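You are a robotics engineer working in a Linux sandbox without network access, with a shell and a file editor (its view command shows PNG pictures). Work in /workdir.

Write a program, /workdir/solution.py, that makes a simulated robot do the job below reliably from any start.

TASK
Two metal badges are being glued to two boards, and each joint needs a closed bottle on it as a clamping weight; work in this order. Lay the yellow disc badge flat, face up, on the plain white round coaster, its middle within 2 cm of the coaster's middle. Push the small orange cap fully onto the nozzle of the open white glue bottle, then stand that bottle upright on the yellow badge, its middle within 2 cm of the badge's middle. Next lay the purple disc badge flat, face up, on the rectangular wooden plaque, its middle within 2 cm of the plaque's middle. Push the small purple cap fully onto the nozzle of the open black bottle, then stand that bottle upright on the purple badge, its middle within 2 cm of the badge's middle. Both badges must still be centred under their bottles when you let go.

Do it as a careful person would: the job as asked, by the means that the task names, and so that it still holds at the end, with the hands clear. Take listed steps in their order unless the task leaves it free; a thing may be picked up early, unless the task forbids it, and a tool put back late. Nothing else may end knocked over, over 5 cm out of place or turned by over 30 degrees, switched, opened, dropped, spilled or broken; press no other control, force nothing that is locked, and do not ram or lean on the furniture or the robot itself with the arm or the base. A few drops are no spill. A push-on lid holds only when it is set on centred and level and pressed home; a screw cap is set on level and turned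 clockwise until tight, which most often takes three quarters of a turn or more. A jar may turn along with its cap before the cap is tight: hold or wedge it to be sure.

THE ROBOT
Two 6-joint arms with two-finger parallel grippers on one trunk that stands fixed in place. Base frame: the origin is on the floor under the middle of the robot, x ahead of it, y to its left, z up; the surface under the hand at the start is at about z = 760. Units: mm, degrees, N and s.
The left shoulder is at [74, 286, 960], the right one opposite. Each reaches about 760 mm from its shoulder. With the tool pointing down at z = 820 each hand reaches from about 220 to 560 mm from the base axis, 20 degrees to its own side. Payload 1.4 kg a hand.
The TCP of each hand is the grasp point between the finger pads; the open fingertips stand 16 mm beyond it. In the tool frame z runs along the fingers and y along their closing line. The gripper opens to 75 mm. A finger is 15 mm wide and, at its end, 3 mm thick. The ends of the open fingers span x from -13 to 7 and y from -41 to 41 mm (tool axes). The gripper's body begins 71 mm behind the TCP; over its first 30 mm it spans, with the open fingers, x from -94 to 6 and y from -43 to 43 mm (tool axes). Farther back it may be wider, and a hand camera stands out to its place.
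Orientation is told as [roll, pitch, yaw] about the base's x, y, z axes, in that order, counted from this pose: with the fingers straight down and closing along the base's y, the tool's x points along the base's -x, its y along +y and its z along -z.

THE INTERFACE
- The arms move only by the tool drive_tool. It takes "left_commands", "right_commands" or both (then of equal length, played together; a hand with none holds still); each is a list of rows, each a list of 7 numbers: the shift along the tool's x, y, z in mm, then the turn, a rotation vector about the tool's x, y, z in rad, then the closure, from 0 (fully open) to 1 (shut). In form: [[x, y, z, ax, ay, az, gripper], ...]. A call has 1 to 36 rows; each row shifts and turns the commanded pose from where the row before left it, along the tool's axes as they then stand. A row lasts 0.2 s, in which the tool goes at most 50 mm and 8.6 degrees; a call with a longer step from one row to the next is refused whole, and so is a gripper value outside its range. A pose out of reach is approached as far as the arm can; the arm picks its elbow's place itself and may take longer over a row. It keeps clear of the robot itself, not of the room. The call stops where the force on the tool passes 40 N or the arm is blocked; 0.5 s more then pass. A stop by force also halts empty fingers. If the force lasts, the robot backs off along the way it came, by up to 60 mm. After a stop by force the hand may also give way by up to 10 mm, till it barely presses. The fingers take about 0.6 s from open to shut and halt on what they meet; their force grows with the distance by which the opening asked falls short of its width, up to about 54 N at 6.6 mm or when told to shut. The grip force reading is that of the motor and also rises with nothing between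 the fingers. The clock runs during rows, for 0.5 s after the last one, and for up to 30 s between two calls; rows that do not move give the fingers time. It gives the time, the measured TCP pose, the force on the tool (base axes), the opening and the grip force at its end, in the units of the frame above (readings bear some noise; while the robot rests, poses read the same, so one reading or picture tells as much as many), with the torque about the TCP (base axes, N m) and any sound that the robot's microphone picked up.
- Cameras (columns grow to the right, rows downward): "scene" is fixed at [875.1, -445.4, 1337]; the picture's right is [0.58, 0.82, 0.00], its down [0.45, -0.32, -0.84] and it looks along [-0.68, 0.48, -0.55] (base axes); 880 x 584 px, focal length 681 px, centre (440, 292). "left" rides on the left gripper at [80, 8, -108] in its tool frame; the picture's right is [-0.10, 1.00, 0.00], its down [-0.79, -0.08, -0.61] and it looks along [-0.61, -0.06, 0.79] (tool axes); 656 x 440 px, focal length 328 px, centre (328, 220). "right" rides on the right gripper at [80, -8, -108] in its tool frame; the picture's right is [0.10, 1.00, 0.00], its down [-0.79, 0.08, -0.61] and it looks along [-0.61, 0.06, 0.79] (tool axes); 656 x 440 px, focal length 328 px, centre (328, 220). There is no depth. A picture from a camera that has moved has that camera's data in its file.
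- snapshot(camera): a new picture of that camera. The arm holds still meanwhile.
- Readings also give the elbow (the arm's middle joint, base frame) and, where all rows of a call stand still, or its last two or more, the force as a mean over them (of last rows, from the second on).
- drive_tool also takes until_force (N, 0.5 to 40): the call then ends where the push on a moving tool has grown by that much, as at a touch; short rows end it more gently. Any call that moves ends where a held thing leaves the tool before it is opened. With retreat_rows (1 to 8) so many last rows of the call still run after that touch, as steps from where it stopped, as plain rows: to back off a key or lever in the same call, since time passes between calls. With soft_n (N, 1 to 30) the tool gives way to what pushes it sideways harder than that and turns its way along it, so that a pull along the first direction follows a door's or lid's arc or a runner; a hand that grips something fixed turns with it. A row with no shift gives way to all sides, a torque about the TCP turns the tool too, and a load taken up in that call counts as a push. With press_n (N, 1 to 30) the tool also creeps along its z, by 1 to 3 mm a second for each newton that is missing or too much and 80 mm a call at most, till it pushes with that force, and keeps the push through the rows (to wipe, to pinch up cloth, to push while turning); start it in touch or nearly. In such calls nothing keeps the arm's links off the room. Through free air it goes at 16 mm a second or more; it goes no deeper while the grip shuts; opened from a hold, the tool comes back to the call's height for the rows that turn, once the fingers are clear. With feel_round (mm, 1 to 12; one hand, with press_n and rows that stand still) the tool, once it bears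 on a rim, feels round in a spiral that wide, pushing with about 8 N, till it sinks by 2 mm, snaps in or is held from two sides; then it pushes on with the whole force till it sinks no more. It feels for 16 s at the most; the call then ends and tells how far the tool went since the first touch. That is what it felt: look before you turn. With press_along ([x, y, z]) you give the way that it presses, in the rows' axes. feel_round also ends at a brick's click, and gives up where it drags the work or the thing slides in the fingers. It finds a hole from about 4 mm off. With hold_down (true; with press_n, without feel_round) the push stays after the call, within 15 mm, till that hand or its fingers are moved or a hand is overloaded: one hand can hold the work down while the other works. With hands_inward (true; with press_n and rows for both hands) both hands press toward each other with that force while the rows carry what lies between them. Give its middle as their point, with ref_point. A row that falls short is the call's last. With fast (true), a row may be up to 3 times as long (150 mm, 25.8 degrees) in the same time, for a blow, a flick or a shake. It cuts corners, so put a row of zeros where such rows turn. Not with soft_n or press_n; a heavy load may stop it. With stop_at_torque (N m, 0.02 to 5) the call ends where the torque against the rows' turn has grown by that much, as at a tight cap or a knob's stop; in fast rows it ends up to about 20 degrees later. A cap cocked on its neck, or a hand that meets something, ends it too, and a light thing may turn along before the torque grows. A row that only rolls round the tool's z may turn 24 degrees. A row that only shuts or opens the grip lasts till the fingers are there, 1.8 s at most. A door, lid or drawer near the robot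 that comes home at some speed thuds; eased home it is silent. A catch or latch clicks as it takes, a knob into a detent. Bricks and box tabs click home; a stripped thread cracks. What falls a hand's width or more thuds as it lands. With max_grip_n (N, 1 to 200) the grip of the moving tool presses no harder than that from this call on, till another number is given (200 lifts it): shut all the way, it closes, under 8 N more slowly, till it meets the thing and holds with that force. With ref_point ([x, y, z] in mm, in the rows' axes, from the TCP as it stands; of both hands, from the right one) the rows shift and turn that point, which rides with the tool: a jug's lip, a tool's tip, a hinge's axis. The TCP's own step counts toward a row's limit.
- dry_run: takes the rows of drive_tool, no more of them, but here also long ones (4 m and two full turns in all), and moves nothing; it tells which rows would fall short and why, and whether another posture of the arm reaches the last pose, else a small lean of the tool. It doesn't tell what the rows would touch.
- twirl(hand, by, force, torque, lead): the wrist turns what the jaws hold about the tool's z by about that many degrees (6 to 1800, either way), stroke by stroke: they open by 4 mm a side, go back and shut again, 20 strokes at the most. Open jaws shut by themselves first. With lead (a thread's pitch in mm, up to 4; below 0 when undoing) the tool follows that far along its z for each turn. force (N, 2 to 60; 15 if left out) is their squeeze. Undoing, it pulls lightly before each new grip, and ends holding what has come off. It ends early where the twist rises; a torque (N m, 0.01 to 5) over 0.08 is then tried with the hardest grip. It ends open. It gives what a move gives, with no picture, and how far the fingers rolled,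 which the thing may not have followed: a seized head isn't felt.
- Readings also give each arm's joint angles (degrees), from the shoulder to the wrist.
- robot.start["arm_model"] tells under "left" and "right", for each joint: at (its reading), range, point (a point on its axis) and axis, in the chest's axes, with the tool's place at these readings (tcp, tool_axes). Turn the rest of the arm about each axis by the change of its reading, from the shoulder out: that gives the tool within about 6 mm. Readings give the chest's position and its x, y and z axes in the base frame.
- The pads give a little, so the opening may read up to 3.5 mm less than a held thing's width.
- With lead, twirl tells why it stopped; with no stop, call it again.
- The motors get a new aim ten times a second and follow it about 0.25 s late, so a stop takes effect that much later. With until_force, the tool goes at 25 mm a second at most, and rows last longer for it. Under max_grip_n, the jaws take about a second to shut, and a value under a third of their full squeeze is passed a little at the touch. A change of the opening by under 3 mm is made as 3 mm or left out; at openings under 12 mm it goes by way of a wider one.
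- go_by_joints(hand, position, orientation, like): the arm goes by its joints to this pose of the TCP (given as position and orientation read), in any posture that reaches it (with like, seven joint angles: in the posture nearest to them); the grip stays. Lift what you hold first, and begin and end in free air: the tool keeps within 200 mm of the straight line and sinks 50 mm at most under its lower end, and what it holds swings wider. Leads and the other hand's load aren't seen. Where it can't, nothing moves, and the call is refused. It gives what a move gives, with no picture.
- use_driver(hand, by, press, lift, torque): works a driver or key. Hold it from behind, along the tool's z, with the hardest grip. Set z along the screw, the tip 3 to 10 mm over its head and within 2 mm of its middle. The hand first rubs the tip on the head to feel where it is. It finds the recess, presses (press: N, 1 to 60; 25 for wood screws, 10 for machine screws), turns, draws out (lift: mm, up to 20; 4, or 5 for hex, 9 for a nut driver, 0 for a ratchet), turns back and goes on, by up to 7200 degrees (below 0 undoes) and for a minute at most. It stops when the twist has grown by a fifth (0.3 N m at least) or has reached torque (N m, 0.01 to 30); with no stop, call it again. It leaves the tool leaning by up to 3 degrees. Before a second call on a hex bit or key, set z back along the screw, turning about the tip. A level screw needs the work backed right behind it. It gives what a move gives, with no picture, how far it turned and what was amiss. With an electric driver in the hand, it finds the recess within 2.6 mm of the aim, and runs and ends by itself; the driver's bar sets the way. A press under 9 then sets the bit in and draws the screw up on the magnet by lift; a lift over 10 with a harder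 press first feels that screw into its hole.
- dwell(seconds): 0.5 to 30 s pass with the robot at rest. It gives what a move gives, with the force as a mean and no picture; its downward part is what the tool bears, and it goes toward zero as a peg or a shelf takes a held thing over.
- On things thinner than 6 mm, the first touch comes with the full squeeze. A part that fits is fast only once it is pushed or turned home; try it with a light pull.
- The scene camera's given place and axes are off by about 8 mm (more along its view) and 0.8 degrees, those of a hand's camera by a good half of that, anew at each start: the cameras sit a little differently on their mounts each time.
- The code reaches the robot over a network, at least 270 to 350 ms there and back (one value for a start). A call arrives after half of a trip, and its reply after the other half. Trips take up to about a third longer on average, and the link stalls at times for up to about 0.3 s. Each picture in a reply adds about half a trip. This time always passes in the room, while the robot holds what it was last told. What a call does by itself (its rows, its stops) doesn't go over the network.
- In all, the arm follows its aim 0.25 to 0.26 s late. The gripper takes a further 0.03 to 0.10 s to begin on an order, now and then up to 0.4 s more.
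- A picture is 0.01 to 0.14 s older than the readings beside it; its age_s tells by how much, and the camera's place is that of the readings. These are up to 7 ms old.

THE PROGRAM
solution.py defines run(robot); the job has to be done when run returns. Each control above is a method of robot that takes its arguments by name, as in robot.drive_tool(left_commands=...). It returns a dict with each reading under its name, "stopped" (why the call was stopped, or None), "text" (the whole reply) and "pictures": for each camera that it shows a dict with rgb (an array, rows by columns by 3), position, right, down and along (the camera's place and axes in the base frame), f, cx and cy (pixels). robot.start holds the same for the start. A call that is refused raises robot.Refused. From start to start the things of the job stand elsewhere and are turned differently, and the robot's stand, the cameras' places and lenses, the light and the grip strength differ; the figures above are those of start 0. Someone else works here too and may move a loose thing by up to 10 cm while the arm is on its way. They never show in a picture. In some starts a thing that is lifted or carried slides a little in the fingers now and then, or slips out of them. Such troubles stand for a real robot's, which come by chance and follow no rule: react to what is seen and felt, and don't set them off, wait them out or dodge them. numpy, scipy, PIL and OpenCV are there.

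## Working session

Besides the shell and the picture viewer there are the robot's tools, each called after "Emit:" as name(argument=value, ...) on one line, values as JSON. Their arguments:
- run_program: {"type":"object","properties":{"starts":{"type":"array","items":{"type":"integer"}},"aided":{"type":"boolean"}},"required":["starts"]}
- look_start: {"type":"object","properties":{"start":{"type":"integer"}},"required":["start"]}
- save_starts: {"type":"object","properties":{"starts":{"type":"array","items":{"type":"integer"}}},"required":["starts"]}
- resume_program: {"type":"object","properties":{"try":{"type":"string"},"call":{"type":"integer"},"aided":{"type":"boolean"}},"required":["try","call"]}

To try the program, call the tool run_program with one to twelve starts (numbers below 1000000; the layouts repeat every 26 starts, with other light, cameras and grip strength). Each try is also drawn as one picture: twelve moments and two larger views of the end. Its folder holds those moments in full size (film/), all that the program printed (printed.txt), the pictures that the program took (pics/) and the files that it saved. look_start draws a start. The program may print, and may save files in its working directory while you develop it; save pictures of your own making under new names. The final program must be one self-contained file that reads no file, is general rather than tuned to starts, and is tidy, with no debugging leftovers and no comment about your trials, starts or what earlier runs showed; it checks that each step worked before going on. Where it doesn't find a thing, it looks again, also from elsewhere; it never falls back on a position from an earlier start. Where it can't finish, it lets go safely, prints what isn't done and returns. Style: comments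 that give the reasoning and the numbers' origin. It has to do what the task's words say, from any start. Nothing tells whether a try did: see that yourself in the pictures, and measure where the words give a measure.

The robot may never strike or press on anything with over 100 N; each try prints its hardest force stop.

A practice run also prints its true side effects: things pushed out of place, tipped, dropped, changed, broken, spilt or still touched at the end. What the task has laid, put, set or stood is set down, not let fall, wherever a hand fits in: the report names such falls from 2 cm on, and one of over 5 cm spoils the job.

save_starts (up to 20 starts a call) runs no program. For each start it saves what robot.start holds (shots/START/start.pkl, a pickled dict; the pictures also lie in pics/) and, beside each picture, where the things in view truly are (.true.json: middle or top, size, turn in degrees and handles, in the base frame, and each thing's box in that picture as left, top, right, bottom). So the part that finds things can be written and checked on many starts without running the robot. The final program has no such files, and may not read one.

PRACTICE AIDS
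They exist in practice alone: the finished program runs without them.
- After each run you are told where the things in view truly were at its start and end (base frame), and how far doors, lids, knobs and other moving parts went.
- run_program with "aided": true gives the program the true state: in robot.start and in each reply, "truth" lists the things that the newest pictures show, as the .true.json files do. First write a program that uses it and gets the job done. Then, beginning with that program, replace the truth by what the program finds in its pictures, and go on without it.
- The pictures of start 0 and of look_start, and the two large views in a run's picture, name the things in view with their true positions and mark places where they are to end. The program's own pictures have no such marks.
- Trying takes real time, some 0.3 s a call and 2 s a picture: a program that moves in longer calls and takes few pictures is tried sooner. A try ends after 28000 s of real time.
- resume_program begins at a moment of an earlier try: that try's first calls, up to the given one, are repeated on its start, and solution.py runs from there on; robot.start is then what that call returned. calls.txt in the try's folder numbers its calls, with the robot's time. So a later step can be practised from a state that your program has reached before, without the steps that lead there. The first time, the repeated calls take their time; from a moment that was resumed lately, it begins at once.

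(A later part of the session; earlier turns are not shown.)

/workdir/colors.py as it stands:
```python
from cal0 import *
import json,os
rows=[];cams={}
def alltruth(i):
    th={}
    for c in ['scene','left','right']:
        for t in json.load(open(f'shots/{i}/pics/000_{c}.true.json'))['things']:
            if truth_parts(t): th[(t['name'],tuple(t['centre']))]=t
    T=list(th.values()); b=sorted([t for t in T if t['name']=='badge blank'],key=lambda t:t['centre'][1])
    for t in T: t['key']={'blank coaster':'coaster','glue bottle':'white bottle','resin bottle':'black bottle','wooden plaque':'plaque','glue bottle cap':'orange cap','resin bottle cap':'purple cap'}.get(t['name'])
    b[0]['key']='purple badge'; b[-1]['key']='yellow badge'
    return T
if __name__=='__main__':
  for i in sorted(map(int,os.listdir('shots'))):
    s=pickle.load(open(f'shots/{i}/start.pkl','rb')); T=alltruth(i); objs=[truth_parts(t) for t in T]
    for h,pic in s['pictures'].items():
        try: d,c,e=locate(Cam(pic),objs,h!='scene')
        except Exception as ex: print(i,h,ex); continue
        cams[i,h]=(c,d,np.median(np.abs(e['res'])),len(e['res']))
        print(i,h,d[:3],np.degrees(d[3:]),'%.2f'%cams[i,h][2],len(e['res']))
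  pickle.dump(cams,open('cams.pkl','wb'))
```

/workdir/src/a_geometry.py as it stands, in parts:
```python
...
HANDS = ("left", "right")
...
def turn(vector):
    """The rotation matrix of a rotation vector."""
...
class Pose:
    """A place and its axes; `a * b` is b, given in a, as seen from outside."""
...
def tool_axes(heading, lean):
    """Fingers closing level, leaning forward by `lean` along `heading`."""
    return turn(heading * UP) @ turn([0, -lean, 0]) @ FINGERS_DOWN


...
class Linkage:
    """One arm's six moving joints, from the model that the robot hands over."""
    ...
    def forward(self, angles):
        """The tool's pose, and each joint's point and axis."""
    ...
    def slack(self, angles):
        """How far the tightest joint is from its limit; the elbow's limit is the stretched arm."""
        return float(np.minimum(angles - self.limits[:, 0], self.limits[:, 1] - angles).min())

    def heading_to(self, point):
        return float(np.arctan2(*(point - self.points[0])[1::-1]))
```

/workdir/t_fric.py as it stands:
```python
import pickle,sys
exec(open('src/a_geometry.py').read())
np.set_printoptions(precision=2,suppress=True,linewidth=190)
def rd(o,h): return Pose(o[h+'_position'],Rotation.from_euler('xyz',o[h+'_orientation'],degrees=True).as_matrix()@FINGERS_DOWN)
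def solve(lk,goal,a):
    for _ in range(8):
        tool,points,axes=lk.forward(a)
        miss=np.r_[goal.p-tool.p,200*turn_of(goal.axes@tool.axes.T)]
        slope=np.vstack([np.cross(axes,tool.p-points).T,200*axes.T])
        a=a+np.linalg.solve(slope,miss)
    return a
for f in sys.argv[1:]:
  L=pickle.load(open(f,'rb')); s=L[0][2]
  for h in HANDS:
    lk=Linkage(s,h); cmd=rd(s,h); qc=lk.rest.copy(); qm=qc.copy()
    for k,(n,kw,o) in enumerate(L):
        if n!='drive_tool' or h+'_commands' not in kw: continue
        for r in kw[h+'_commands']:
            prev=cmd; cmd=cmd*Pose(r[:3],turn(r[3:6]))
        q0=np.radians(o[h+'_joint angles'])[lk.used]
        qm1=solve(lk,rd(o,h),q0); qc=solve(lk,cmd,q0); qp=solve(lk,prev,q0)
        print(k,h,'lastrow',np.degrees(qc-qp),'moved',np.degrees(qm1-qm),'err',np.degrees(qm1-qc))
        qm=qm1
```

```bash
cd /workdir; grep -v '^[lrc]' runs/006_start0/printed.txt | sed -n '84,140p'; python3 t_fric.py runs/006_start0/log.pkl | cut -c1-170 | sed -n '1,48p;85,110p'
```

```text
84 left t 94.3 cmd [520. 150. 990.] err [-1.3  2.4 -3.7] [ 0.19  0.57 -0.1 ] F [-2.7, 0.5, -2.0] w 74.9 0.0 None
85 left t 95.4 cmd [520. 146. 990.] err [-1.2  1.9 -1.5] [-0.02  0.22 -0.05] F [-3.1, 1.7, -2.0] w 74.9 0.0 None
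86 left t 96.4 cmd [520. 142. 990.] err [-0.6  2.2  0.8] [-0.14 -0.16 -0.05] F [-7.0, 3.1, -3.9] w 74.9 0.1 None
87 left t 97.5 cmd [520. 138. 990.] err [-0.2  0.5  3.2] [-0.24 -0.45 -0.15] F [-6.2, 2.3, -3.2] w 74.9 0.1 None
88 left t 98.6 cmd [ 520.  150. 1002.] err [-2.1 -2.2 -4.4] [0.21 0.35 0.15] F [-4.8, 0.3, -3.3] w 74.9 0.0 None
89 left t 99.8 cmd [520. 150. 990.] err [-0.3 -1.4 -0.4] [0.21 0.35 0.25] F [3.6, -2.0, 2.4] w 74.9 0.1 None
90 left t 100.8 cmd [520. 150. 990.] err [-0.4 -1.4 -0.4] [0.21 0.35 0.25] F [2.4, -1.9, 1.2] w 74.9 0.0 None
91 left t 102.1 cmd [520. 150. 990.] err [-0.3 -1.3 -1.3] [0.17 0.26 0.25] F [3.7, -1.5, 2.0] w 44.8 0.0 None
92 left t 103.3 cmd [520. 150. 990.] err [-0.6 -1.1 -3.1] [0.24 0.45 0.25] F [5.3, -3.0, 1.9] w 14.8 0.1 None
93 left t 105.2 cmd [520. 150. 990.] err [-0.7 -1.5 -3.4] [0.24 0.45 0.25] F [-0.8, 0.0, -0.1] w 74.7 0.1 None
94 left t 107.6 cmd [330. 380. 950.] err [-1.4 -0.3 -0.7] [0.13 0.42 0.2 ] F [-1.4, -1.3, -1.1] w 15.0 0.1 None
95 left t 109.3 cmd [330. 380. 800.] err [1.  1.2 5.5] [ 0.4  -0.46  0.2 ] F [0.2, 0.0, 4.1] w 15.0 0.0 None
96 left t 110.5 cmd [330. 380. 790.] err [0.7 1.1 5. ] [ 0.27 -0.07  0.15] F [0.6, -0.7, 3.0] w 15.0 0.1 None
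97 left t 111.6 cmd [330. 380. 787.] err [0.9 0.6 3.8] [ 0.27 -0.07  0.05] F [-1.6, 0.8, 4.2] w 15.0 0.1 None
98 left t 112.6 cmd [330. 380. 784.] err [2.  1.1 4. ] [ 0.28 -0.17  0.15] F [0.1, 0.1, 1.9] w 15.0 0.1 None
99 left t 113.7 cmd [330. 380. 781.] err [0.9 0.8 3.4] [ 0.27 -0.07  0.15] F [-0.1, -0.3, 2.0] w 15.0 0.0 None
100 left t 114.7 cmd [330. 380. 778.] err [1.4 1.1 3.6] [ 0.27 -0.07  0.15] F [0.0, 1.0, 1.8] w 15.0 0.1 None
101 left t 115.8 cmd [330. 380. 775.] err [2.3 1.4 3.5] [ 0.28 -0.17  0.05] F [-0.2, 0.1, 3.2] w 15.0 0.1 None
102 left t 116.8 cmd [330. 380. 772.] err [2.  0.9 5.1] [ 0.28 -0.17  0.05] F [-2.0, 0.7, 8.0] w 15.0 0.1 None
103 left t 117.9 cmd [330. 380. 769.] err [2.  1.1 7.7] [ 0.38 -0.26  0.1 ] F [-4.0, -0.7, 13.5] w 15.0 0.0 None
104 left t 119.0 cmd [330. 380. 766.] err [ 1.9  1.3 10.6] [ 0.38 -0.26  0.2 ] F [-6.8, -1.6, 17.9] w 15.0 0.1 None
105 left t 120.0 cmd [330. 380. 763.] err [ 1.9  1.2 13.4] [ 0.38 -0.26  0.1 ] F [-9.6, -2.6, 26.2] w 15.0 0.0 None
106 left t 121.1 cmd [330. 380. 760.] err [ 1.6  1.2 15.6] [ 0.28 -0.17  0.15] F [-10.5, -3.2, 29.5] w 15.0 0.1 None
107 left t 122.1 cmd [330. 380. 757.] err [ 0.4  0.3 16.3] [0.08 0.11 0.05] F [-12.9, -2.7, 33.2] w 15.0 0.0 None
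108 left t 123.4 cmd [330. 380. 754.] err [ 1.   0.6 23.3] [ 0.  -0.   0.1] F [-2.3, -0.7, 5.2] w 15.0 0.7 stopped in row 1 (left hand): the force on the tool passed its limit at 44 N (the readings are from after the stop); the commanded pose is now the measured one
109 left t 124.4 cmd [330. 380. 760.] err [ 1.1  0.3 17.7] [ 0.01 -0.1   0.  ] F [1.0, 1.0, -1.0] w 15.0 0.1 None
110 left t 125.7 cmd [330. 380. 770.] err [-3.7 -0.9 14.7] [-0.26  0.78  0.1 ] F [-1.3, -1.0, -1.9] w 15.0 0.0 None
111 left t 127.0 cmd [330. 380. 780.] err [-2.6 -0.5 14.6] [-0.25  0.68  0.1 ] F [0.2, 0.0, -2.1] w 15.0 0.1 None
112 left t 128.6 cmd [330. 380. 800.] err [-2.1 -0.7 15.7] [-0.25  0.68  0.1 ] F [0.1, 0.4, -1.7] w 15.0 0.2 None
113 left t 130.7 cmd [330. 380. 770.] err [ 2.6  1.3 21.7] [ 0.02 -0.2   0.1 ] F [0.2, 0.8, 1.2] w 15.0 0.1 None
t: 130.7
stops so far: 1, the hardest at 44 N
t: 133.1
stops so far: 1, the hardest at 44 N
t: 134.5
stops so far: 1, the hardest at 44 N
t: 136.0
stops so far: 1, the hardest at 44 N
2 left lastrow [-8.55 -1.15  3.8  -6.54 -3.62 -6.9 ] moved [-50.37 -36.35  54.   -46.98   0.14 -44.02] err [ 0.76  0.42 -0.68  0.56  0.68  0.84]
3 left lastrow [ 0.    0.24  1.22 -1.46  0.    0.  ] moved [-0.16  0.02  2.7  -3.22 -0.03 -0.23] err [ 0.6   0.01 -0.44  0.24  0.65  0.61]
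4 left lastrow [ 0.   -0.16 -0.81  0.97  0.    0.  ] moved [ 0.02  0.02 -0.04  0.33  0.01  0.02] err [ 0.62  0.18  0.33 -0.41  0.66  0.63]
5 left lastrow [ 0.   -0.14 -0.82  0.97 -0.    0.  ] moved [-0.15 -0.04 -0.39  0.73 -0.18 -0.13] err [ 0.47  0.29  0.75 -0.64  0.48  0.49]
6 left lastrow [-0.   -0.13 -0.83  0.96 -0.   -0.  ] moved [ 0.04  0.02 -0.83  1.02  0.12  0.04] err [ 0.51  0.43  0.75 -0.58  0.6   0.53]
7 left lastrow [-0.   -0.11 -0.84  0.95  0.   -0.  ] moved [ 0.03 -0.   -0.83  0.94  0.01  0.02] err [ 0.54  0.54  0.76 -0.6   0.62  0.55]
8 left lastrow [-0.   -0.09 -0.85  0.94 -0.   -0.  ] moved [-0.17 -0.39 -0.82  1.11 -0.18 -0.15] err [ 0.37  0.24  0.78 -0.43  0.44  0.41]
9 left lastrow [-0.   -0.08 -0.86  0.94 -0.   -0.  ] moved [-0.15  0.03 -0.97  0.84 -0.07 -0.13] err [ 0.22  0.36  0.67 -0.53  0.36  0.28]
10 left lastrow [ 0.    0.08  0.86 -0.94  0.    0.  ] moved [ 0.05  0.    0.06 -0.26  0.02  0.04] err [ 0.27  0.28 -0.13  0.15  0.38  0.32]
11 left lastrow [ 0.    0.09  0.85 -0.94  0.    0.  ] moved [ 0.05 -0.02  0.55 -0.63  0.03  0.05] err [ 0.32  0.16 -0.43  0.46  0.41  0.36]
12 left lastrow [-0.    0.11  0.84 -0.95  0.   -0.  ] moved [-0.05  0.1   0.77 -1.08 -0.03 -0.05] err [ 0.27  0.15 -0.49  0.34  0.38  0.32]
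13 left lastrow [ 0.    0.13  0.83 -0.96  0.    0.  ] moved [-0.03 -0.11  0.71 -0.8  -0.01 -0.02] err [ 0.24 -0.08 -0.61  0.49  0.37  0.3 ]
14 left lastrow [ 0.    0.14  0.82 -0.97  0.    0.  ] moved [-0.03  0.1   0.92 -1.22 -0.02 -0.03] err [ 0.21 -0.12 -0.52  0.24  0.35  0.27]
15 left lastrow [ 0.    0.16  0.81 -0.97  0.    0.  ] moved [-0.01 -0.03  0.9  -0.67 -0.06 -0.1 ] err [ 0.2  -0.31 -0.43  0.55  0.3   0.17]
16 left lastrow [-0.12 -1.08 -0.23  1.31 -0.06 -0.11] moved [-0.2  -2.71  0.    3.01 -0.05 -0.09] err [ 0.35  0.26  0.17 -0.33  0.43  0.39]
17 left lastrow [ 0.12  0.96 -0.61 -0.35  0.06  0.11] moved [ 0.02  0.33 -0.11 -0.01  0.01  0.01] err [ 0.25 -0.37  0.67  0.    0.37  0.3 ]
18 left lastrow [ 0.12  0.95 -0.62 -0.33  0.06  0.1 ] moved [ 0.04  0.99 -0.66 -0.13  0.02  0.04] err [ 0.17 -0.33  0.63  0.2   0.34  0.23]
19 left lastrow [ 0.11  0.95 -0.63 -0.31  0.06  0.1 ] moved [ 0.19  0.97 -0.61 -0.26 -0.   -0.01] err [ 0.25 -0.31  0.66  0.25  0.28  0.13]
20 left lastrow [ 0.11  0.94 -0.65 -0.3   0.06  0.1 ] moved [-0.06  0.9  -0.74 -0.07  0.02  0.03] err [ 0.07 -0.35  0.57  0.48  0.24  0.06]
21 left lastrow [ 0.11  0.94 -0.66 -0.28  0.05  0.09] moved [ 0.06  0.8  -0.53 -0.38 -0.02 -0.04] err [ 0.03 -0.48  0.7   0.39  0.17 -0.07]
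22 left lastrow [ 0.1   0.93 -0.67 -0.26  0.05  0.09] moved [ 0.1   0.97 -0.79 -0.08  0.05  0.09] err [ 0.02 -0.45  0.58  0.57  0.16 -0.07]
23 left lastrow [-0.1  -0.93  0.67  0.26 -0.05 -0.09] moved [-0.08 -0.11  0.06 -0.05  0.01  0.02] err [ 0.04  0.37 -0.03  0.25  0.22  0.04]
24 left lastrow [-0.11 -0.94  0.66  0.28 -0.05 -0.09] moved [-0.02 -0.84  0.17  0.07 -0.01 -0.02] err [ 0.13  0.47 -0.51  0.04  0.26  0.11]
25 left lastrow [-0.11 -0.94  0.65  0.3  -0.06 -0.1 ] moved [-0.06 -1.06  0.58  0.18 -0.03 -0.05] err [ 0.18  0.36 -0.58 -0.08  0.29  0.15]
26 left lastrow [-0.11 -0.95  0.63  0.31 -0.06 -0.1 ] moved [-0.19 -1.01  0.6   0.31 -0.05 -0.08] err [ 0.1   0.29 -0.61 -0.08  0.3   0.18]
27 left lastrow [-0.12 -0.95  0.62  0.33 -0.06 -0.1 ] moved [ 0.01 -0.87  0.77  0.2   0.01  0.01] err [ 0.23  0.38 -0.47 -0.21  0.36  0.29]
28 left lastrow [-0.12 -0.96  0.61  0.35 -0.06 -0.11] moved [-0.24 -1.05  0.54  0.32 -0.12 -0.21] err [ 0.12  0.28 -0.54 -0.25  0.3   0.19]
29 left lastrow [ 1.09  0.89 -0.6  -0.28  0.55  0.95] moved [ 2.96  1.82 -0.47 -0.24  1.02  2.31] err [-0.31 -0.52  0.71  0.4  -0.37 -0.43]
30 left lastrow [-1.01  0.06 -0.04 -0.04 -0.51 -0.88] moved [-0.4   0.05 -0.1   0.05  0.   -0.17] err [ 0.31 -0.53  0.64  0.49  0.14  0.27]
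31 left lastrow [-1.01  0.08 -0.05 -0.04 -0.51 -0.88] moved [-1.07  0.14 -0.11 -0.14 -0.28 -0.85] err [ 0.24 -0.47  0.59  0.39  0.36  0.3 ]
32 left lastrow [-1.01  0.1  -0.07 -0.03 -0.5  -0.87] moved [-0.95  0.11 -0.04  0.02 -0.47 -0.83] err [ 0.3  -0.45  0.61  0.44  0.4   0.35]
33 left lastrow [-1.    0.12 -0.08 -0.03 -0.5  -0.87] moved [-0.92  0.11 -0.03 -0.08 -0.4  -0.71] err [ 0.38 -0.46  0.67  0.39  0.5   0.5 ]
34 left lastrow [-1.    0.13 -0.09 -0.03 -0.5  -0.86] moved [-1.32  0.25 -0.24 -0.   -0.7  -1.24] err [ 0.06 -0.34  0.52  0.41  0.3   0.13]
35 left lastrow [-0.99  0.15 -0.11 -0.02 -0.5  -0.86] moved [-0.86  0.06 -0.03 -0.11 -0.38 -0.66] err [ 0.2  -0.43  0.59  0.32  0.42  0.33]
36 left lastrow [ 0.99 -0.15  0.11  0.02  0.5   0.86] moved [ 0.43  0.03 -0.11  0.08  0.06  0.29] err [-0.37 -0.25  0.37  0.38 -0.01 -0.24]
37 left lastrow [ 1.   -0.13  0.09  0.03  0.5   0.86] moved [ 1.23  0.03  0.   -0.05  0.31  0.89] err [-0.14 -0.08  0.28  0.3  -0.21 -0.22]
38 left lastrow [ 1.   -0.12  0.08  0.03  0.5   0.87] moved [ 0.8  -0.03 -0.    0.02  0.34  0.61] err [-0.35  0.01  0.2   0.3  -0.37 -0.48]
39 left lastrow [ 1.01 -0.1   0.07  0.03  0.5   0.87] moved [ 1.02 -0.01  0.01 -0.    0.5   0.89] err [-0.34  0.09  0.14  0.26 -0.37 -0.46]
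40 left lastrow [ 1.01 -0.08  0.05  0.04  0.51  0.88] moved [ 1.12 -0.09  0.07 -0.07  0.55  0.98] err [-0.22  0.08  0.16  0.15 -0.32 -0.36]
41 left lastrow [ 1.01 -0.06  0.04  0.04  0.51  0.88] moved [ 0.99  0.03 -0.02  0.    0.49  0.87] err [-0.24  0.17  0.1   0.12 -0.33 -0.38]
42 left lastrow [-3.03 -0.05 -2.7   2.73 -1.51 -2.62] moved [-2.37  0.07 -2.57  2.58 -0.72 -1.8 ] err [ 0.42  0.29  0.23 -0.03  0.46  0.45]
43 left lastrow [-0.    0.16  1.26 -1.42  0.   -0.  ] moved [-0.16 -0.12  1.73 -2.11 -0.08 -0.14] err [ 0.26 -0.12 -0.58  0.7   0.38  0.32]
44 left lastrow [0. 0. 0. 0. 0. 0.] moved [ 0.02  0.03  0.08 -0.02  0.01  0.01] err [ 0.28 -0.08 -0.5   0.68  0.39  0.33]
45 left lastrow [0. 0. 0. 0. 0. 0.] moved [-0.05  0.01  0.02 -0.03 -0.03 -0.04] err [ 0.23 -0.07 -0.49  0.66  0.37  0.29]
46 left lastrow [0. 0. 0. 0. 0. 0.] moved [ 0.03 -0.    0.    0.    0.01  0.02] err [ 0.26 -0.08 -0.48  0.66  0.38  0.31]
47 left lastrow [0. 0. 0. 0. 0. 0.] moved [-0.02  0.   -0.   -0.   -0.01 -0.19] err [ 0.24 -0.07 -0.49  0.66  0.37  0.12]
48 left lastrow [  1.89   8.49 -13.64   5.14  -0.77  -1.34] moved [ 24.09  46.27 -59.34  12.57   0.1    0.86] err [-0.14 -1.45  2.03 -0.98  0.23  0.57]
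49 left lastrow [-0.   -0.13  1.57 -1.44 -0.   -0.  ] moved [ 0.1   0.42  1.35 -1.86  0.05 -0.08] err [-0.04 -0.72  0.16  0.06  0.28  0.48]
86 left lastrow [ 0.49  0.35 -0.54  0.19  0.25  0.43] moved [ 0.43  0.1  -0.54  0.05  0.22  0.37] err [-0.28 -0.55  0.73 -0.38 -0.24 -0.25]
87 left lastrow [ 0.49  0.36 -0.56  0.2   0.24  0.42] moved [ 0.68  0.36 -0.99  0.34  0.3   0.49] err [-0.1  -0.56  0.29 -0.24 -0.19 -0.18]
88 left lastrow [-1.48 -0.56 -1.9   2.45 -0.74 -1.28] moved [-0.98 -0.09 -1.16  2.15 -0.2  -0.66] err [ 0.41 -0.09  1.03 -0.53  0.35  0.44]
89 left lastrow [-0.   -0.22  1.72 -1.49 -0.   -0.  ] moved [-0.16  0.08  1.71 -1.79 -0.03 -0.05] err [ 0.24  0.48 -0.78  0.7   0.32  0.39]
90 left lastrow [0. 0. 0. 0. 0. 0.] moved [ 0.   -0.03  0.04 -0.01  0.    0.  ] err [ 0.25  0.46 -0.74  0.68  0.32  0.39]
91 left lastrow [0. 0. 0. 0. 0. 0.] moved [-0.02 -0.13  0.43 -0.41 -0.01 -0.01] err [ 0.23  0.33 -0.3   0.28  0.31  0.37]
92 left lastrow [0. 0. 0. 0. 0. 0.] moved [-0.01  0.07  0.23 -0.11 -0.01 -0.01] err [ 0.22  0.4  -0.07  0.17  0.31  0.36]
93 left lastrow [0. 0. 0. 0. 0. 0.] moved [ 0.05 -0.    0.07 -0.07  0.03  0.05] err [ 0.27  0.4  -0.    0.1   0.33  0.41]
94 left lastrow [-7.37 -3.47  3.72  0.09 -2.16 -3.81] moved [-36.65 -45.36  59.93 -14.15  -6.17 -11.12] err [ 0.18 -0.01  0.05  0.29  0.41  0.21]
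95 left lastrow [  0.     7.85   3.99 -11.84   0.    -0.  ] moved [ -0.18  17.85  22.65 -41.4   -0.11  -0.14] err [-0.   -1.31 -0.21  0.95  0.3   0.06]
96 left lastrow [ 0.    1.25  0.39 -1.64  0.    0.  ] moved [-0.01  2.64  0.56 -2.78 -0.03 -0.05] err [-0.01 -1.13 -0.46  1.44  0.27  0.01]
97 left lastrow [ 0.    0.77  0.22 -0.99  0.    0.  ] moved [ 0.11  1.05  0.32 -1.38  0.01  0.01] err [ 0.1  -0.84 -0.36  1.05  0.28  0.02]
98 left lastrow [-0.    0.78  0.21 -0.99 -0.   -0.  ] moved [-0.03  0.89  0.04 -1.04  0.02  0.07] err [ 0.08 -0.73 -0.53  1.    0.29  0.09]
99 left lastrow [ 0.    0.79  0.2  -0.99  0.    0.  ] moved [-0.    0.75  0.42 -1.07  0.02 -0.01] err [ 0.08 -0.77 -0.32  0.92  0.31  0.08]
100 left lastrow [ 0.    0.8   0.19 -0.99  0.    0.  ] moved [-0.03  0.84  0.06 -0.89 -0.02 -0.03] err [ 0.05 -0.73 -0.45  1.03  0.3   0.06]
101 left lastrow [ 0.    0.82  0.18 -1.    0.    0.  ] moved [-0.03  0.96  0.07 -1.12 -0.08 -0.11] err [ 0.01 -0.58 -0.56  0.9   0.21 -0.05]
102 left lastrow [ 0.    0.83  0.17 -1.    0.    0.  ] moved [ 0.09  0.3   0.19 -0.5   0.05  0.08] err [ 0.1  -1.11 -0.54  1.4   0.26  0.03]
103 left lastrow [-0.    0.84  0.16 -1.    0.    0.  ] moved [ 0.01  0.08  0.13 -0.33  0.08  0.02] err [ 0.11 -1.87 -0.57  2.07  0.34  0.05]
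104 left lastrow [ 0.    0.85  0.15 -1.    0.    0.  ] moved [-0.03  0.02  0.02 -0.04  0.03  0.06] err [ 0.08 -2.7  -0.7   3.02  0.37  0.11]
105 left lastrow [-0.    0.86  0.14 -1.   -0.   -0.  ] moved [ 0.    0.05  0.01 -0.06 -0.05 -0.08] err [ 0.08 -3.51 -0.82  3.96  0.33  0.02]
106 left lastrow [ 0.    0.87  0.12 -0.99  0.    0.  ] moved [-0.06  0.2  -0.   -0.09 -0.06  0.02] err [ 0.02 -4.17 -0.95  4.86  0.27  0.05]
107 left lastrow [ 0.    0.88  0.11 -0.99  0.    0.  ] moved [ 0.02  0.49  0.12 -0.28 -0.13 -0.02] err [ 0.05 -4.56 -0.94  5.57  0.14  0.03]
108 left lastrow [-0.    0.89  0.1  -0.99 -0.   -0.  ] moved [-0.09 -1.   -0.3   1.22 -0.11  0.02] err [-0.04 -6.45 -1.34  7.78  0.03  0.05]
109 left lastrow [ 0.   -1.77 -0.21  1.98  0.   -0.  ] moved [ 0.04 -0.13  0.07 -0.03 -0.05 -0.04] err [ 0.   -4.81 -1.06  5.77 -0.02  0.01]
110 left lastrow [ 0.   -1.42 -0.24  1.66  0.    0.  ] moved [-0.06 -2.41 -0.26  3.58  0.04  0.03] err [-0.06 -4.37 -0.86  6.04  0.02  0.04]
111 left lastrow [-0.   -1.35 -0.31  1.66 -0.   -0.  ] moved [-0.02 -2.32 -0.92  3.14 -0.03 -0.01] err [-0.08 -3.94 -1.2   5.86 -0.01  0.03]
```

```bash
cd /workdir; cat > t_stiff.py <<'E'
import pickle,sys
exec(open('t_fric.py').read().split('for f in')[0])
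L=pickle.load(open('runs/006_start0/log.pkl','rb')); s=L[0][2]; h='left'
lk=Linkage(s,h); cmd=rd(s,h)
for k,(n,kw,o) in enumerate(L[:108]):
    if n!='drive_tool' or h+'_commands' not in kw: continue
    for r in kw[h+'_commands']: cmd=cmd*Pose(r[:3],turn(r[3:6]))
    q0=np.radians(o[h+'_joint angles'])[lk.used]
    qm=solve(lk,rd(o,h),q0); qc=solve(lk,cmd,q0)
    tool,points,axes=lk.forward(qm)
    tau=np.cross(axes,tool.p-points)@np.array(o[h+'_wrist_force'])/1000+axes@np.array(o[h+'_moment'])
    if k>94 or 3<k<42: print(k,np.degrees(qm-qc),tau,o[h+'_wrist_force'],o[h+'_moment'])
E
python3 t_stiff.py; grep -A14 '^t: 130.7' runs/006_start0/printed.txt | head -5; grep -A6 '^t: 133' runs/006_start0/printed.txt
```

```text
4 [ 0.62  0.18  0.33 -0.41  0.66  0.63] [ 0.06 -0.13 -0.17 -0.09 -0.    0.04] [0.1, -0.4, 0.3] [0.05, -0.05, 0.05]
5 [ 0.47  0.29  0.75 -0.64  0.48  0.49] [ 0.18  0.53  1.01  0.39 -0.09  0.08] [-1.1, -1.0, -2.3] [0.04, -0.07, 0.06]
6 [ 0.51  0.43  0.75 -0.58  0.6   0.53] [ 0.5   0.42  0.58  0.08 -0.3   0.11] [0.2, -2.0, -2.0] [0.03, -0.08, 0.04]
7 [ 0.54  0.54  0.76 -0.6   0.62  0.55] [ 0.2   0.95  1.71  0.67 -0.11  0.07] [-1.7, -1.1, -3.9] [0.03, -0.05, 0.05]
8 [ 0.37  0.24  0.78 -0.43  0.44  0.41] [ 0.05  0.52  0.63  0.03 -0.    0.06] [0.4, -0.4, -2.4] [0.05, -0.07, 0.07]
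9 [ 0.22  0.36  0.67 -0.53  0.36  0.28] [ 0.37  0.6   0.95  0.29 -0.2   0.12] [-0.4, -1.7, -2.6] [0.05, -0.05, 0.08]
10 [ 0.27  0.28 -0.13  0.15  0.38  0.32] [ 0.17 -0.04 -0.19 -0.1  -0.11  0.09] [0.6, -0.8, 0.3] [0.0, 0.04, 0.06]
11 [ 0.32  0.16 -0.43  0.46  0.41  0.36] [ 0.12 -0.53 -1.36 -0.72 -0.06  0.05] [2.6, -0.3, 2.3] [0.01, 0.06, 0.04]
12 [ 0.27  0.15 -0.49  0.34  0.38  0.32] [ 0.22 -0.43 -0.86 -0.37 -0.14  0.06] [1.2, -0.8, 1.8] [0.0, 0.03, 0.03]
13 [ 0.24 -0.08 -0.61  0.49  0.37  0.3 ] [ 0.42 -0.54 -0.8  -0.12 -0.24  0.06] [0.3, -1.5, 2.7] [0.0, 0.14, 0.0]
14 [ 0.21 -0.12 -0.52  0.24  0.35  0.27] [ 0.2  -0.75 -0.87 -0.05 -0.11  0.08] [-0.5, -1.0, 3.4] [0.01, 0.1, 0.06]
15 [ 0.2  -0.31 -0.43  0.55  0.3   0.17] [ 0.23 -0.48 -0.47  0.03 -0.12  0.05] [-0.6, -1.0, 2.1] [0.02, 0.04, 0.02]
16 [ 0.35  0.26  0.17 -0.33  0.43  0.39] [ 0.35  0.08 -0.14 -0.28 -0.22  0.07] [1.3, -1.3, -0.7] [0.02, -0.07, 0.02]
17 [ 0.25 -0.37  0.67  0.    0.37  0.3 ] [ 0.2   0.06  0.79  0.77 -0.12  0.08] [-2.9, -1.3, 0.3] [0.01, 0.1, 0.05]
18 [ 0.17 -0.33  0.63  0.2   0.34  0.23] [ 0.26  0.62  1.49  0.86 -0.14  0.09] [-2.6, -1.5, -2.2] [0.03, 0.05, 0.06]
19 [ 0.25 -0.31  0.66  0.25  0.28  0.13] [-0.09  0.28  0.87  0.58  0.07 -0.03] [-2.1, 0.1, -0.9] [0.02, 0.03, 0.0]
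20 [ 0.07 -0.35  0.57  0.48  0.24  0.06] [ 0.15  0.49  1.35  0.83 -0.08  0.03] [-2.8, -0.9, -1.7] [0.01, 0.03, 0.01]
21 [ 0.03 -0.48  0.7   0.39  0.17 -0.07] [-0.13  0.24  0.99  0.79  0.09 -0.04] [-2.9, 0.2, -0.4] [0.0, 0.1, -0.01]
22 [ 0.02 -0.45  0.58  0.57  0.16 -0.07] [-0.01  0.3   1.22  0.92  0.02 -0.05] [-3.4, -0.2, -0.7] [0.01, 0.08, -0.04]
23 [ 0.04  0.37 -0.03  0.25  0.22  0.04] [-0.01 -0.13 -0.84 -0.6   0.04 -0.01] [2.6, 0.3, 0.6] [0.03, 0.06, 0.01]
24 [ 0.13  0.47 -0.51  0.04  0.26  0.11] [-0.11 -0.13 -0.99 -0.78  0.07 -0.01] [3.2, 0.7, 0.4] [0.01, 0.0, 0.01]
25 [ 0.18  0.36 -0.58 -0.08  0.29  0.15] [-0.   -0.63 -2.05 -1.4   0.06 -0.04] [5.0, 0.6, 2.0] [0.07, -0.07, -0.01]
26 [ 0.1   0.29 -0.61 -0.08  0.3   0.18] [ 0.23 -0.3  -0.99 -0.67 -0.12  0.05] [2.5, -0.7, 1.0] [0.03, -0.03, 0.03]
27 [ 0.23  0.38 -0.47 -0.21  0.36  0.29] [ 0.62 -0.11 -0.82 -0.72 -0.4   0.17] [3.1, -2.2, 0.1] [0.0, -0.06, 0.06]
28 [ 0.12  0.28 -0.54 -0.25  0.3   0.19] [ 0.39 -0.44 -1.16 -0.7  -0.25  0.1 ] [2.5, -1.3, 1.6] [0.0, -0.03, 0.03]
29 [-0.31 -0.52  0.71  0.4  -0.37 -0.43] [-0.37  0.55  1.6   1.03  0.23 -0.18] [-3.7, 1.6, -1.8] [-0.02, 0.06, -0.12]
30 [ 0.31 -0.53  0.64  0.49  0.14  0.27] [ 0.16  0.54  1.27  0.7  -0.12  0.04] [-2.2, -0.8, -2.0] [-0.02, 0.02, 0.01]
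31 [ 0.24 -0.47  0.59  0.39  0.36  0.3 ] [ 0.25  0.47  1.57  1.03 -0.14  0.09] [-3.7, -1.5, -1.7] [0.03, 0.01, 0.06]
32 [ 0.3  -0.45  0.61  0.44  0.4   0.35] [ 0.22  0.44  1.1   0.66 -0.11  0.09] [-2.0, -1.3, -1.5] [0.04, 0.05, 0.07]
33 [ 0.38 -0.46  0.67  0.39  0.5   0.5 ] [ 0.34  0.76  1.57  0.79 -0.22  0.13] [-2.1, -1.8, -2.8] [0.0, 0.04, 0.07]
34 [ 0.06 -0.34  0.52  0.41  0.3   0.13] [ 0.43  0.16  0.95  0.82 -0.26  0.15] [-2.8, -2.3, -0.1] [0.0, 0.1, 0.08]
35 [ 0.2  -0.43  0.59  0.32  0.42  0.33] [ 0.46  0.29  0.93  0.6  -0.23  0.1 ] [-1.9, -2.2, -1.0] [0.06, 0.02, 0.05]
36 [-0.37 -0.25  0.37  0.38 -0.01 -0.24] [-0.26  0.64  1.45  0.77  0.16 -0.06] [-2.6, 0.7, -2.4] [-0.01, 0.01, -0.03]
37 [-0.14 -0.08  0.28  0.3  -0.21 -0.22] [-0.42  0.27  0.45  0.21  0.24 -0.06] [-0.6, 1.5, -0.9] [-0.03, 0.04, 0.0]
38 [-0.35  0.01  0.2   0.3  -0.37 -0.48] [-0.26  0.45  0.94  0.42  0.19 -0.14] [-1.5, 1.1, -1.9] [0.03, -0.04, -0.08]
39 [-0.34  0.09  0.14  0.26 -0.37 -0.46] [-0.61  0.31  0.58  0.26  0.36 -0.07] [-0.9, 2.1, -1.2] [-0.01, 0.0, 0.02]
40 [-0.22  0.08  0.16  0.15 -0.32 -0.36] [-0.26  0.07  0.12  0.11  0.14 -0.07] [-0.3, 1.1, 0.0] [-0.04, 0.06, -0.04]
41 [-0.24  0.17  0.1   0.12 -0.33 -0.38] [-0.25  0.66  1.54  0.85  0.14 -0.16] [-2.8, 1.2, -2.4] [-0.03, 0.03, -0.12]
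95 [-0.   -1.31 -0.21  0.95  0.3   0.06] [ 0.01 -1.04 -1.04 -0.32 -0.04  0.01] [0.2, 0.0, 4.1] [-0.02, 0.06, 0.01]
96 [-0.01 -1.13 -0.46  1.44  0.27  0.01] [ 0.19 -0.8  -0.81 -0.28 -0.13  0.07] [0.6, -0.7, 3.0] [0.0, 0.05, 0.05]
97 [ 0.1  -0.84 -0.36  1.05  0.28  0.02] [-0.31 -0.81 -0.35  0.03  0.16 -0.07] [-1.6, 0.8, 4.2] [-0.02, 0.08, -0.04]
98 [ 0.08 -0.73 -0.53  1.    0.29  0.09] [-0.04 -0.48 -0.45 -0.15  0.02  0.01] [0.1, 0.1, 1.9] [0.0, 0.04, 0.02]
99 [ 0.08 -0.77 -0.32  0.92  0.31  0.08] [ 0.07 -0.41 -0.29 -0.04 -0.05  0.02] [-0.1, -0.3, 2.0] [-0.02, 0.08, 0.0]
100 [ 0.05 -0.73 -0.45  1.03  0.3   0.06] [-0.3  -0.47 -0.48 -0.16  0.17 -0.02] [0.0, 1.0, 1.8] [-0.01, 0.06, 0.03]
101 [ 0.01 -0.58 -0.56  0.9   0.21 -0.05] [-0.03 -0.7  -0.52 -0.11  0.   -0.01] [-0.2, 0.1, 3.2] [-0.03, 0.11, -0.01]
102 [ 0.1  -1.11 -0.54  1.4   0.26  0.03] [-0.31 -1.67 -0.86 -0.13  0.11 -0.05] [-2.0, 0.7, 8.0] [-0.06, 0.12, -0.04]
103 [ 0.11 -1.87 -0.57  2.07  0.34  0.05] [-0.06 -2.72 -1.04 -0.08 -0.16  0.02] [-4.0, -0.7, 13.5] [-0.15, 0.06, -0.07]
104 [ 0.08 -2.7  -0.7   3.02  0.37  0.11] [-0.1  -3.31 -0.65  0.27 -0.12  0.06] [-6.8, -1.6, 17.9] [-0.1, 0.11, -0.02]
105 [ 0.08 -3.51 -0.82  3.96  0.33  0.02] [-0.01 -4.8  -0.98  0.42 -0.27  0.09] [-9.6, -2.6, 26.2] [-0.19, 0.23, -0.06]
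106 [ 0.02 -4.17 -0.95  4.86  0.27  0.05] [ 0.14 -5.49 -1.21  0.38 -0.38  0.06] [-10.5, -3.2, 29.5] [-0.18, 0.21, -0.12]
107 [ 0.05 -4.56 -0.94  5.57  0.14  0.03] [-0.13 -6.06 -0.99  0.55 -0.3  -0.  ] [-12.9, -2.7, 33.2] [-0.21, 0.13, -0.18]
t: 130.7
left_position: [332.6, 381.3, 791.7]
left_orientation: [0.0, -30.2, 6.1]
left_wrist_force: [0.2, 0.8, 1.2]
left_moment: [-0.03, 0.04, 0.03]
t: 133.1
left_position: [333.4, 381.8, 776.2]
left_orientation: [0.1, -30.5, 6.1]
left_wrist_force: [-10.8, -2.1, 28.7]
left_mean force: [-7.32, -1.59, 20.08]
left_moment: [-0.17, 0.18, -0.1]
left_gripper_width: 15.0
```

```bash
cd /workdir; cat > t_reach.py <<'E'
import pickle,sys,os,json
exec(open('src/a_geometry.py').read())
from colors import alltruth
s=pickle.load(open('shots/4/start.pkl','rb'))
lk={h:Linkage(s,h) for h in HANDS}
def minlean(h,p):
    L=lk[h]; hd=L.heading_to(np.array(p))
    for lean in range(0,61,2):
        a=L.solve(Pose(p,tool_axes(hd,np.radians(lean))))
        if a is not None and L.slack(a)>np.radians(4) and a[2]>np.radians(25): return lean
    return 99
for i in range(26):
    T={t['key']:t['centre'] for t in alltruth(i)}
    X,Y=T['plaque'][:2] if 'plaque' in T else (T['coaster'][0],T['coaster'][1]-200)
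    P={'wb':(X,Y+320,905),'bb':(X,Y-140,905),'oc':(X-100,Y+60,785),'pc':(X-100,Y+140,785),'co':(X,Y+200,782),'pl':(X,Y,792),'coB':(X,Y+200,855),'plB':(X,Y,865)}
    print(i,X,Y,' '.join(f"{k} {minlean('left',p):2d}/{minlean('right',p):2d}" for k,p in P.items()))
E
python3 t_reach.py
```

```text
0 450.0 -170.0 wb  0/34 bb 99/ 0 oc  4/ 0 pc  0/ 0 co  0/ 6 pl 30/ 0 coB  2/10 plB 34/ 0
1 550.0 -70.0 wb 10/99 bb 60/12 oc  4/ 0 pc  0/14 co  8/40 pl 32/14 coB 12/44 plB 34/18
2 500.0 -70.0 wb  2/60 bb 52/ 2 oc  0/ 0 pc  0/ 4 co  0/32 pl 22/ 4 coB  2/34 plB 26/ 8
3 450.0 -20.0 wb  0/99 bb 34/ 0 oc  0/ 0 pc  0/ 6 co  0/32 pl  6/ 0 coB  0/36 plB 10/ 4
4 450.0 -70.0 wb  0/52 bb 44/ 0 oc  0/ 0 pc  0/ 0 co  0/24 pl 14/ 0 coB  0/26 plB 18/ 0
5 450.0 -120.0 wb  0/42 bb 54/ 0 oc  0/ 0 pc  0/ 0 co  0/14 pl 22/ 0 coB  0/18 plB 26/ 0
6 500.0 -20.0 wb  0/99 bb 42/ 4 oc  0/ 0 pc  0/14 co  0/40 pl 14/10 coB  0/42 plB 18/14
7 450.0 -120.0 wb  0/42 bb 54/ 0 oc  0/ 0 pc  0/ 0 co  0/14 pl 22/ 0 coB  0/18 plB 26/ 0
8 450.0 -70.0 wb  0/52 bb 44/ 0 oc  0/ 0 pc  0/ 0 co  0/24 pl 14/ 0 coB  0/26 plB 18/ 0
9 450.0 -70.0 wb  0/52 bb 44/ 0 oc  0/ 0 pc  0/ 0 co  0/24 pl 14/ 0 coB  0/26 plB 18/ 0
10 400.0 -70.0 wb  0/44 bb 38/ 0 oc  0/ 0 pc  0/ 0 co  0/16 pl  6/ 0 coB  0/20 plB 10/ 0
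11 450.0 30.0 wb  0/99 bb 26/ 0 oc  0/ 0 pc  0/16 co  0/42 pl  0/ 8 coB  0/44 plB  2/12
12 550.0 -170.0 wb 14/50 bb 99/10 oc 20/ 0 pc  6/ 0 co 18/26 pl 48/ 6 coB 22/28 plB 50/10
13 500.0 -70.0 wb  2/60 bb 52/ 2 oc  0/ 0 pc  0/ 4 co  0/32 pl 22/ 4 coB  2/34 plB 26/ 8
14 500.0 -20.0 wb  0/99 bb 42/ 4 oc  0/ 0 pc  0/14 co  0/40 pl 14/10 coB  0/42 plB 18/14
15 500.0 -70.0 wb  2/60 bb 52/ 2 oc  0/ 0 pc  0/ 4 co  0/32 pl 22/ 4 coB  2/34 plB 26/ 8
16 500.0 -20.0 wb  0/99 bb 42/ 4 oc  0/ 0 pc  0/14 co  0/40 pl 14/10 coB  0/42 plB 18/14
17 500.0 -120.0 wb  2/50 bb 99/ 0 oc  4/ 0 pc  0/ 0 co  2/24 pl 30/ 0 coB  6/26 plB 34/ 2
18 450.0 -70.0 wb  0/52 bb 44/ 0 oc  0/ 0 pc  0/ 0 co  0/24 pl 14/ 0 coB  0/26 plB 18/ 0
19 500.0 -70.0 wb  2/60 bb 52/ 2 oc  0/ 0 pc  0/ 4 co  0/32 pl 22/ 4 coB  2/34 plB 26/ 8
20 450.0 -70.0 wb  0/52 bb 44/ 0 oc  0/ 0 pc  0/ 0 co  0/24 pl 14/ 0 coB  0/26 plB 18/ 0
21 500.0 -20.0 wb  0/99 bb 42/ 4 oc  0/ 0 pc  0/14 co  0/40 pl 14/10 coB  0/42 plB 18/14
22 450.0 30.0 wb  0/99 bb 26/ 0 oc  0/ 0 pc  0/16 co  0/42 pl  0/ 8 coB  0/44 plB  2/12
23 450.0 -20.0 wb  0/99 bb 34/ 0 oc  0/ 0 pc  0/ 6 co  0/32 pl  6/ 0 coB  0/36 plB 10/ 4
24 400.0 -120.0 wb  0/36 bb 46/ 0 oc  0/ 0 pc  0/ 0 co  0/ 6 pl 14/ 0 coB  0/10 plB 18/ 0
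25 450.0 30.0 wb  0/99 bb 26/ 0 oc  0/ 0 pc  0/16 co  0/42 pl  0/ 8 coB  0/44 plB  2/12
```

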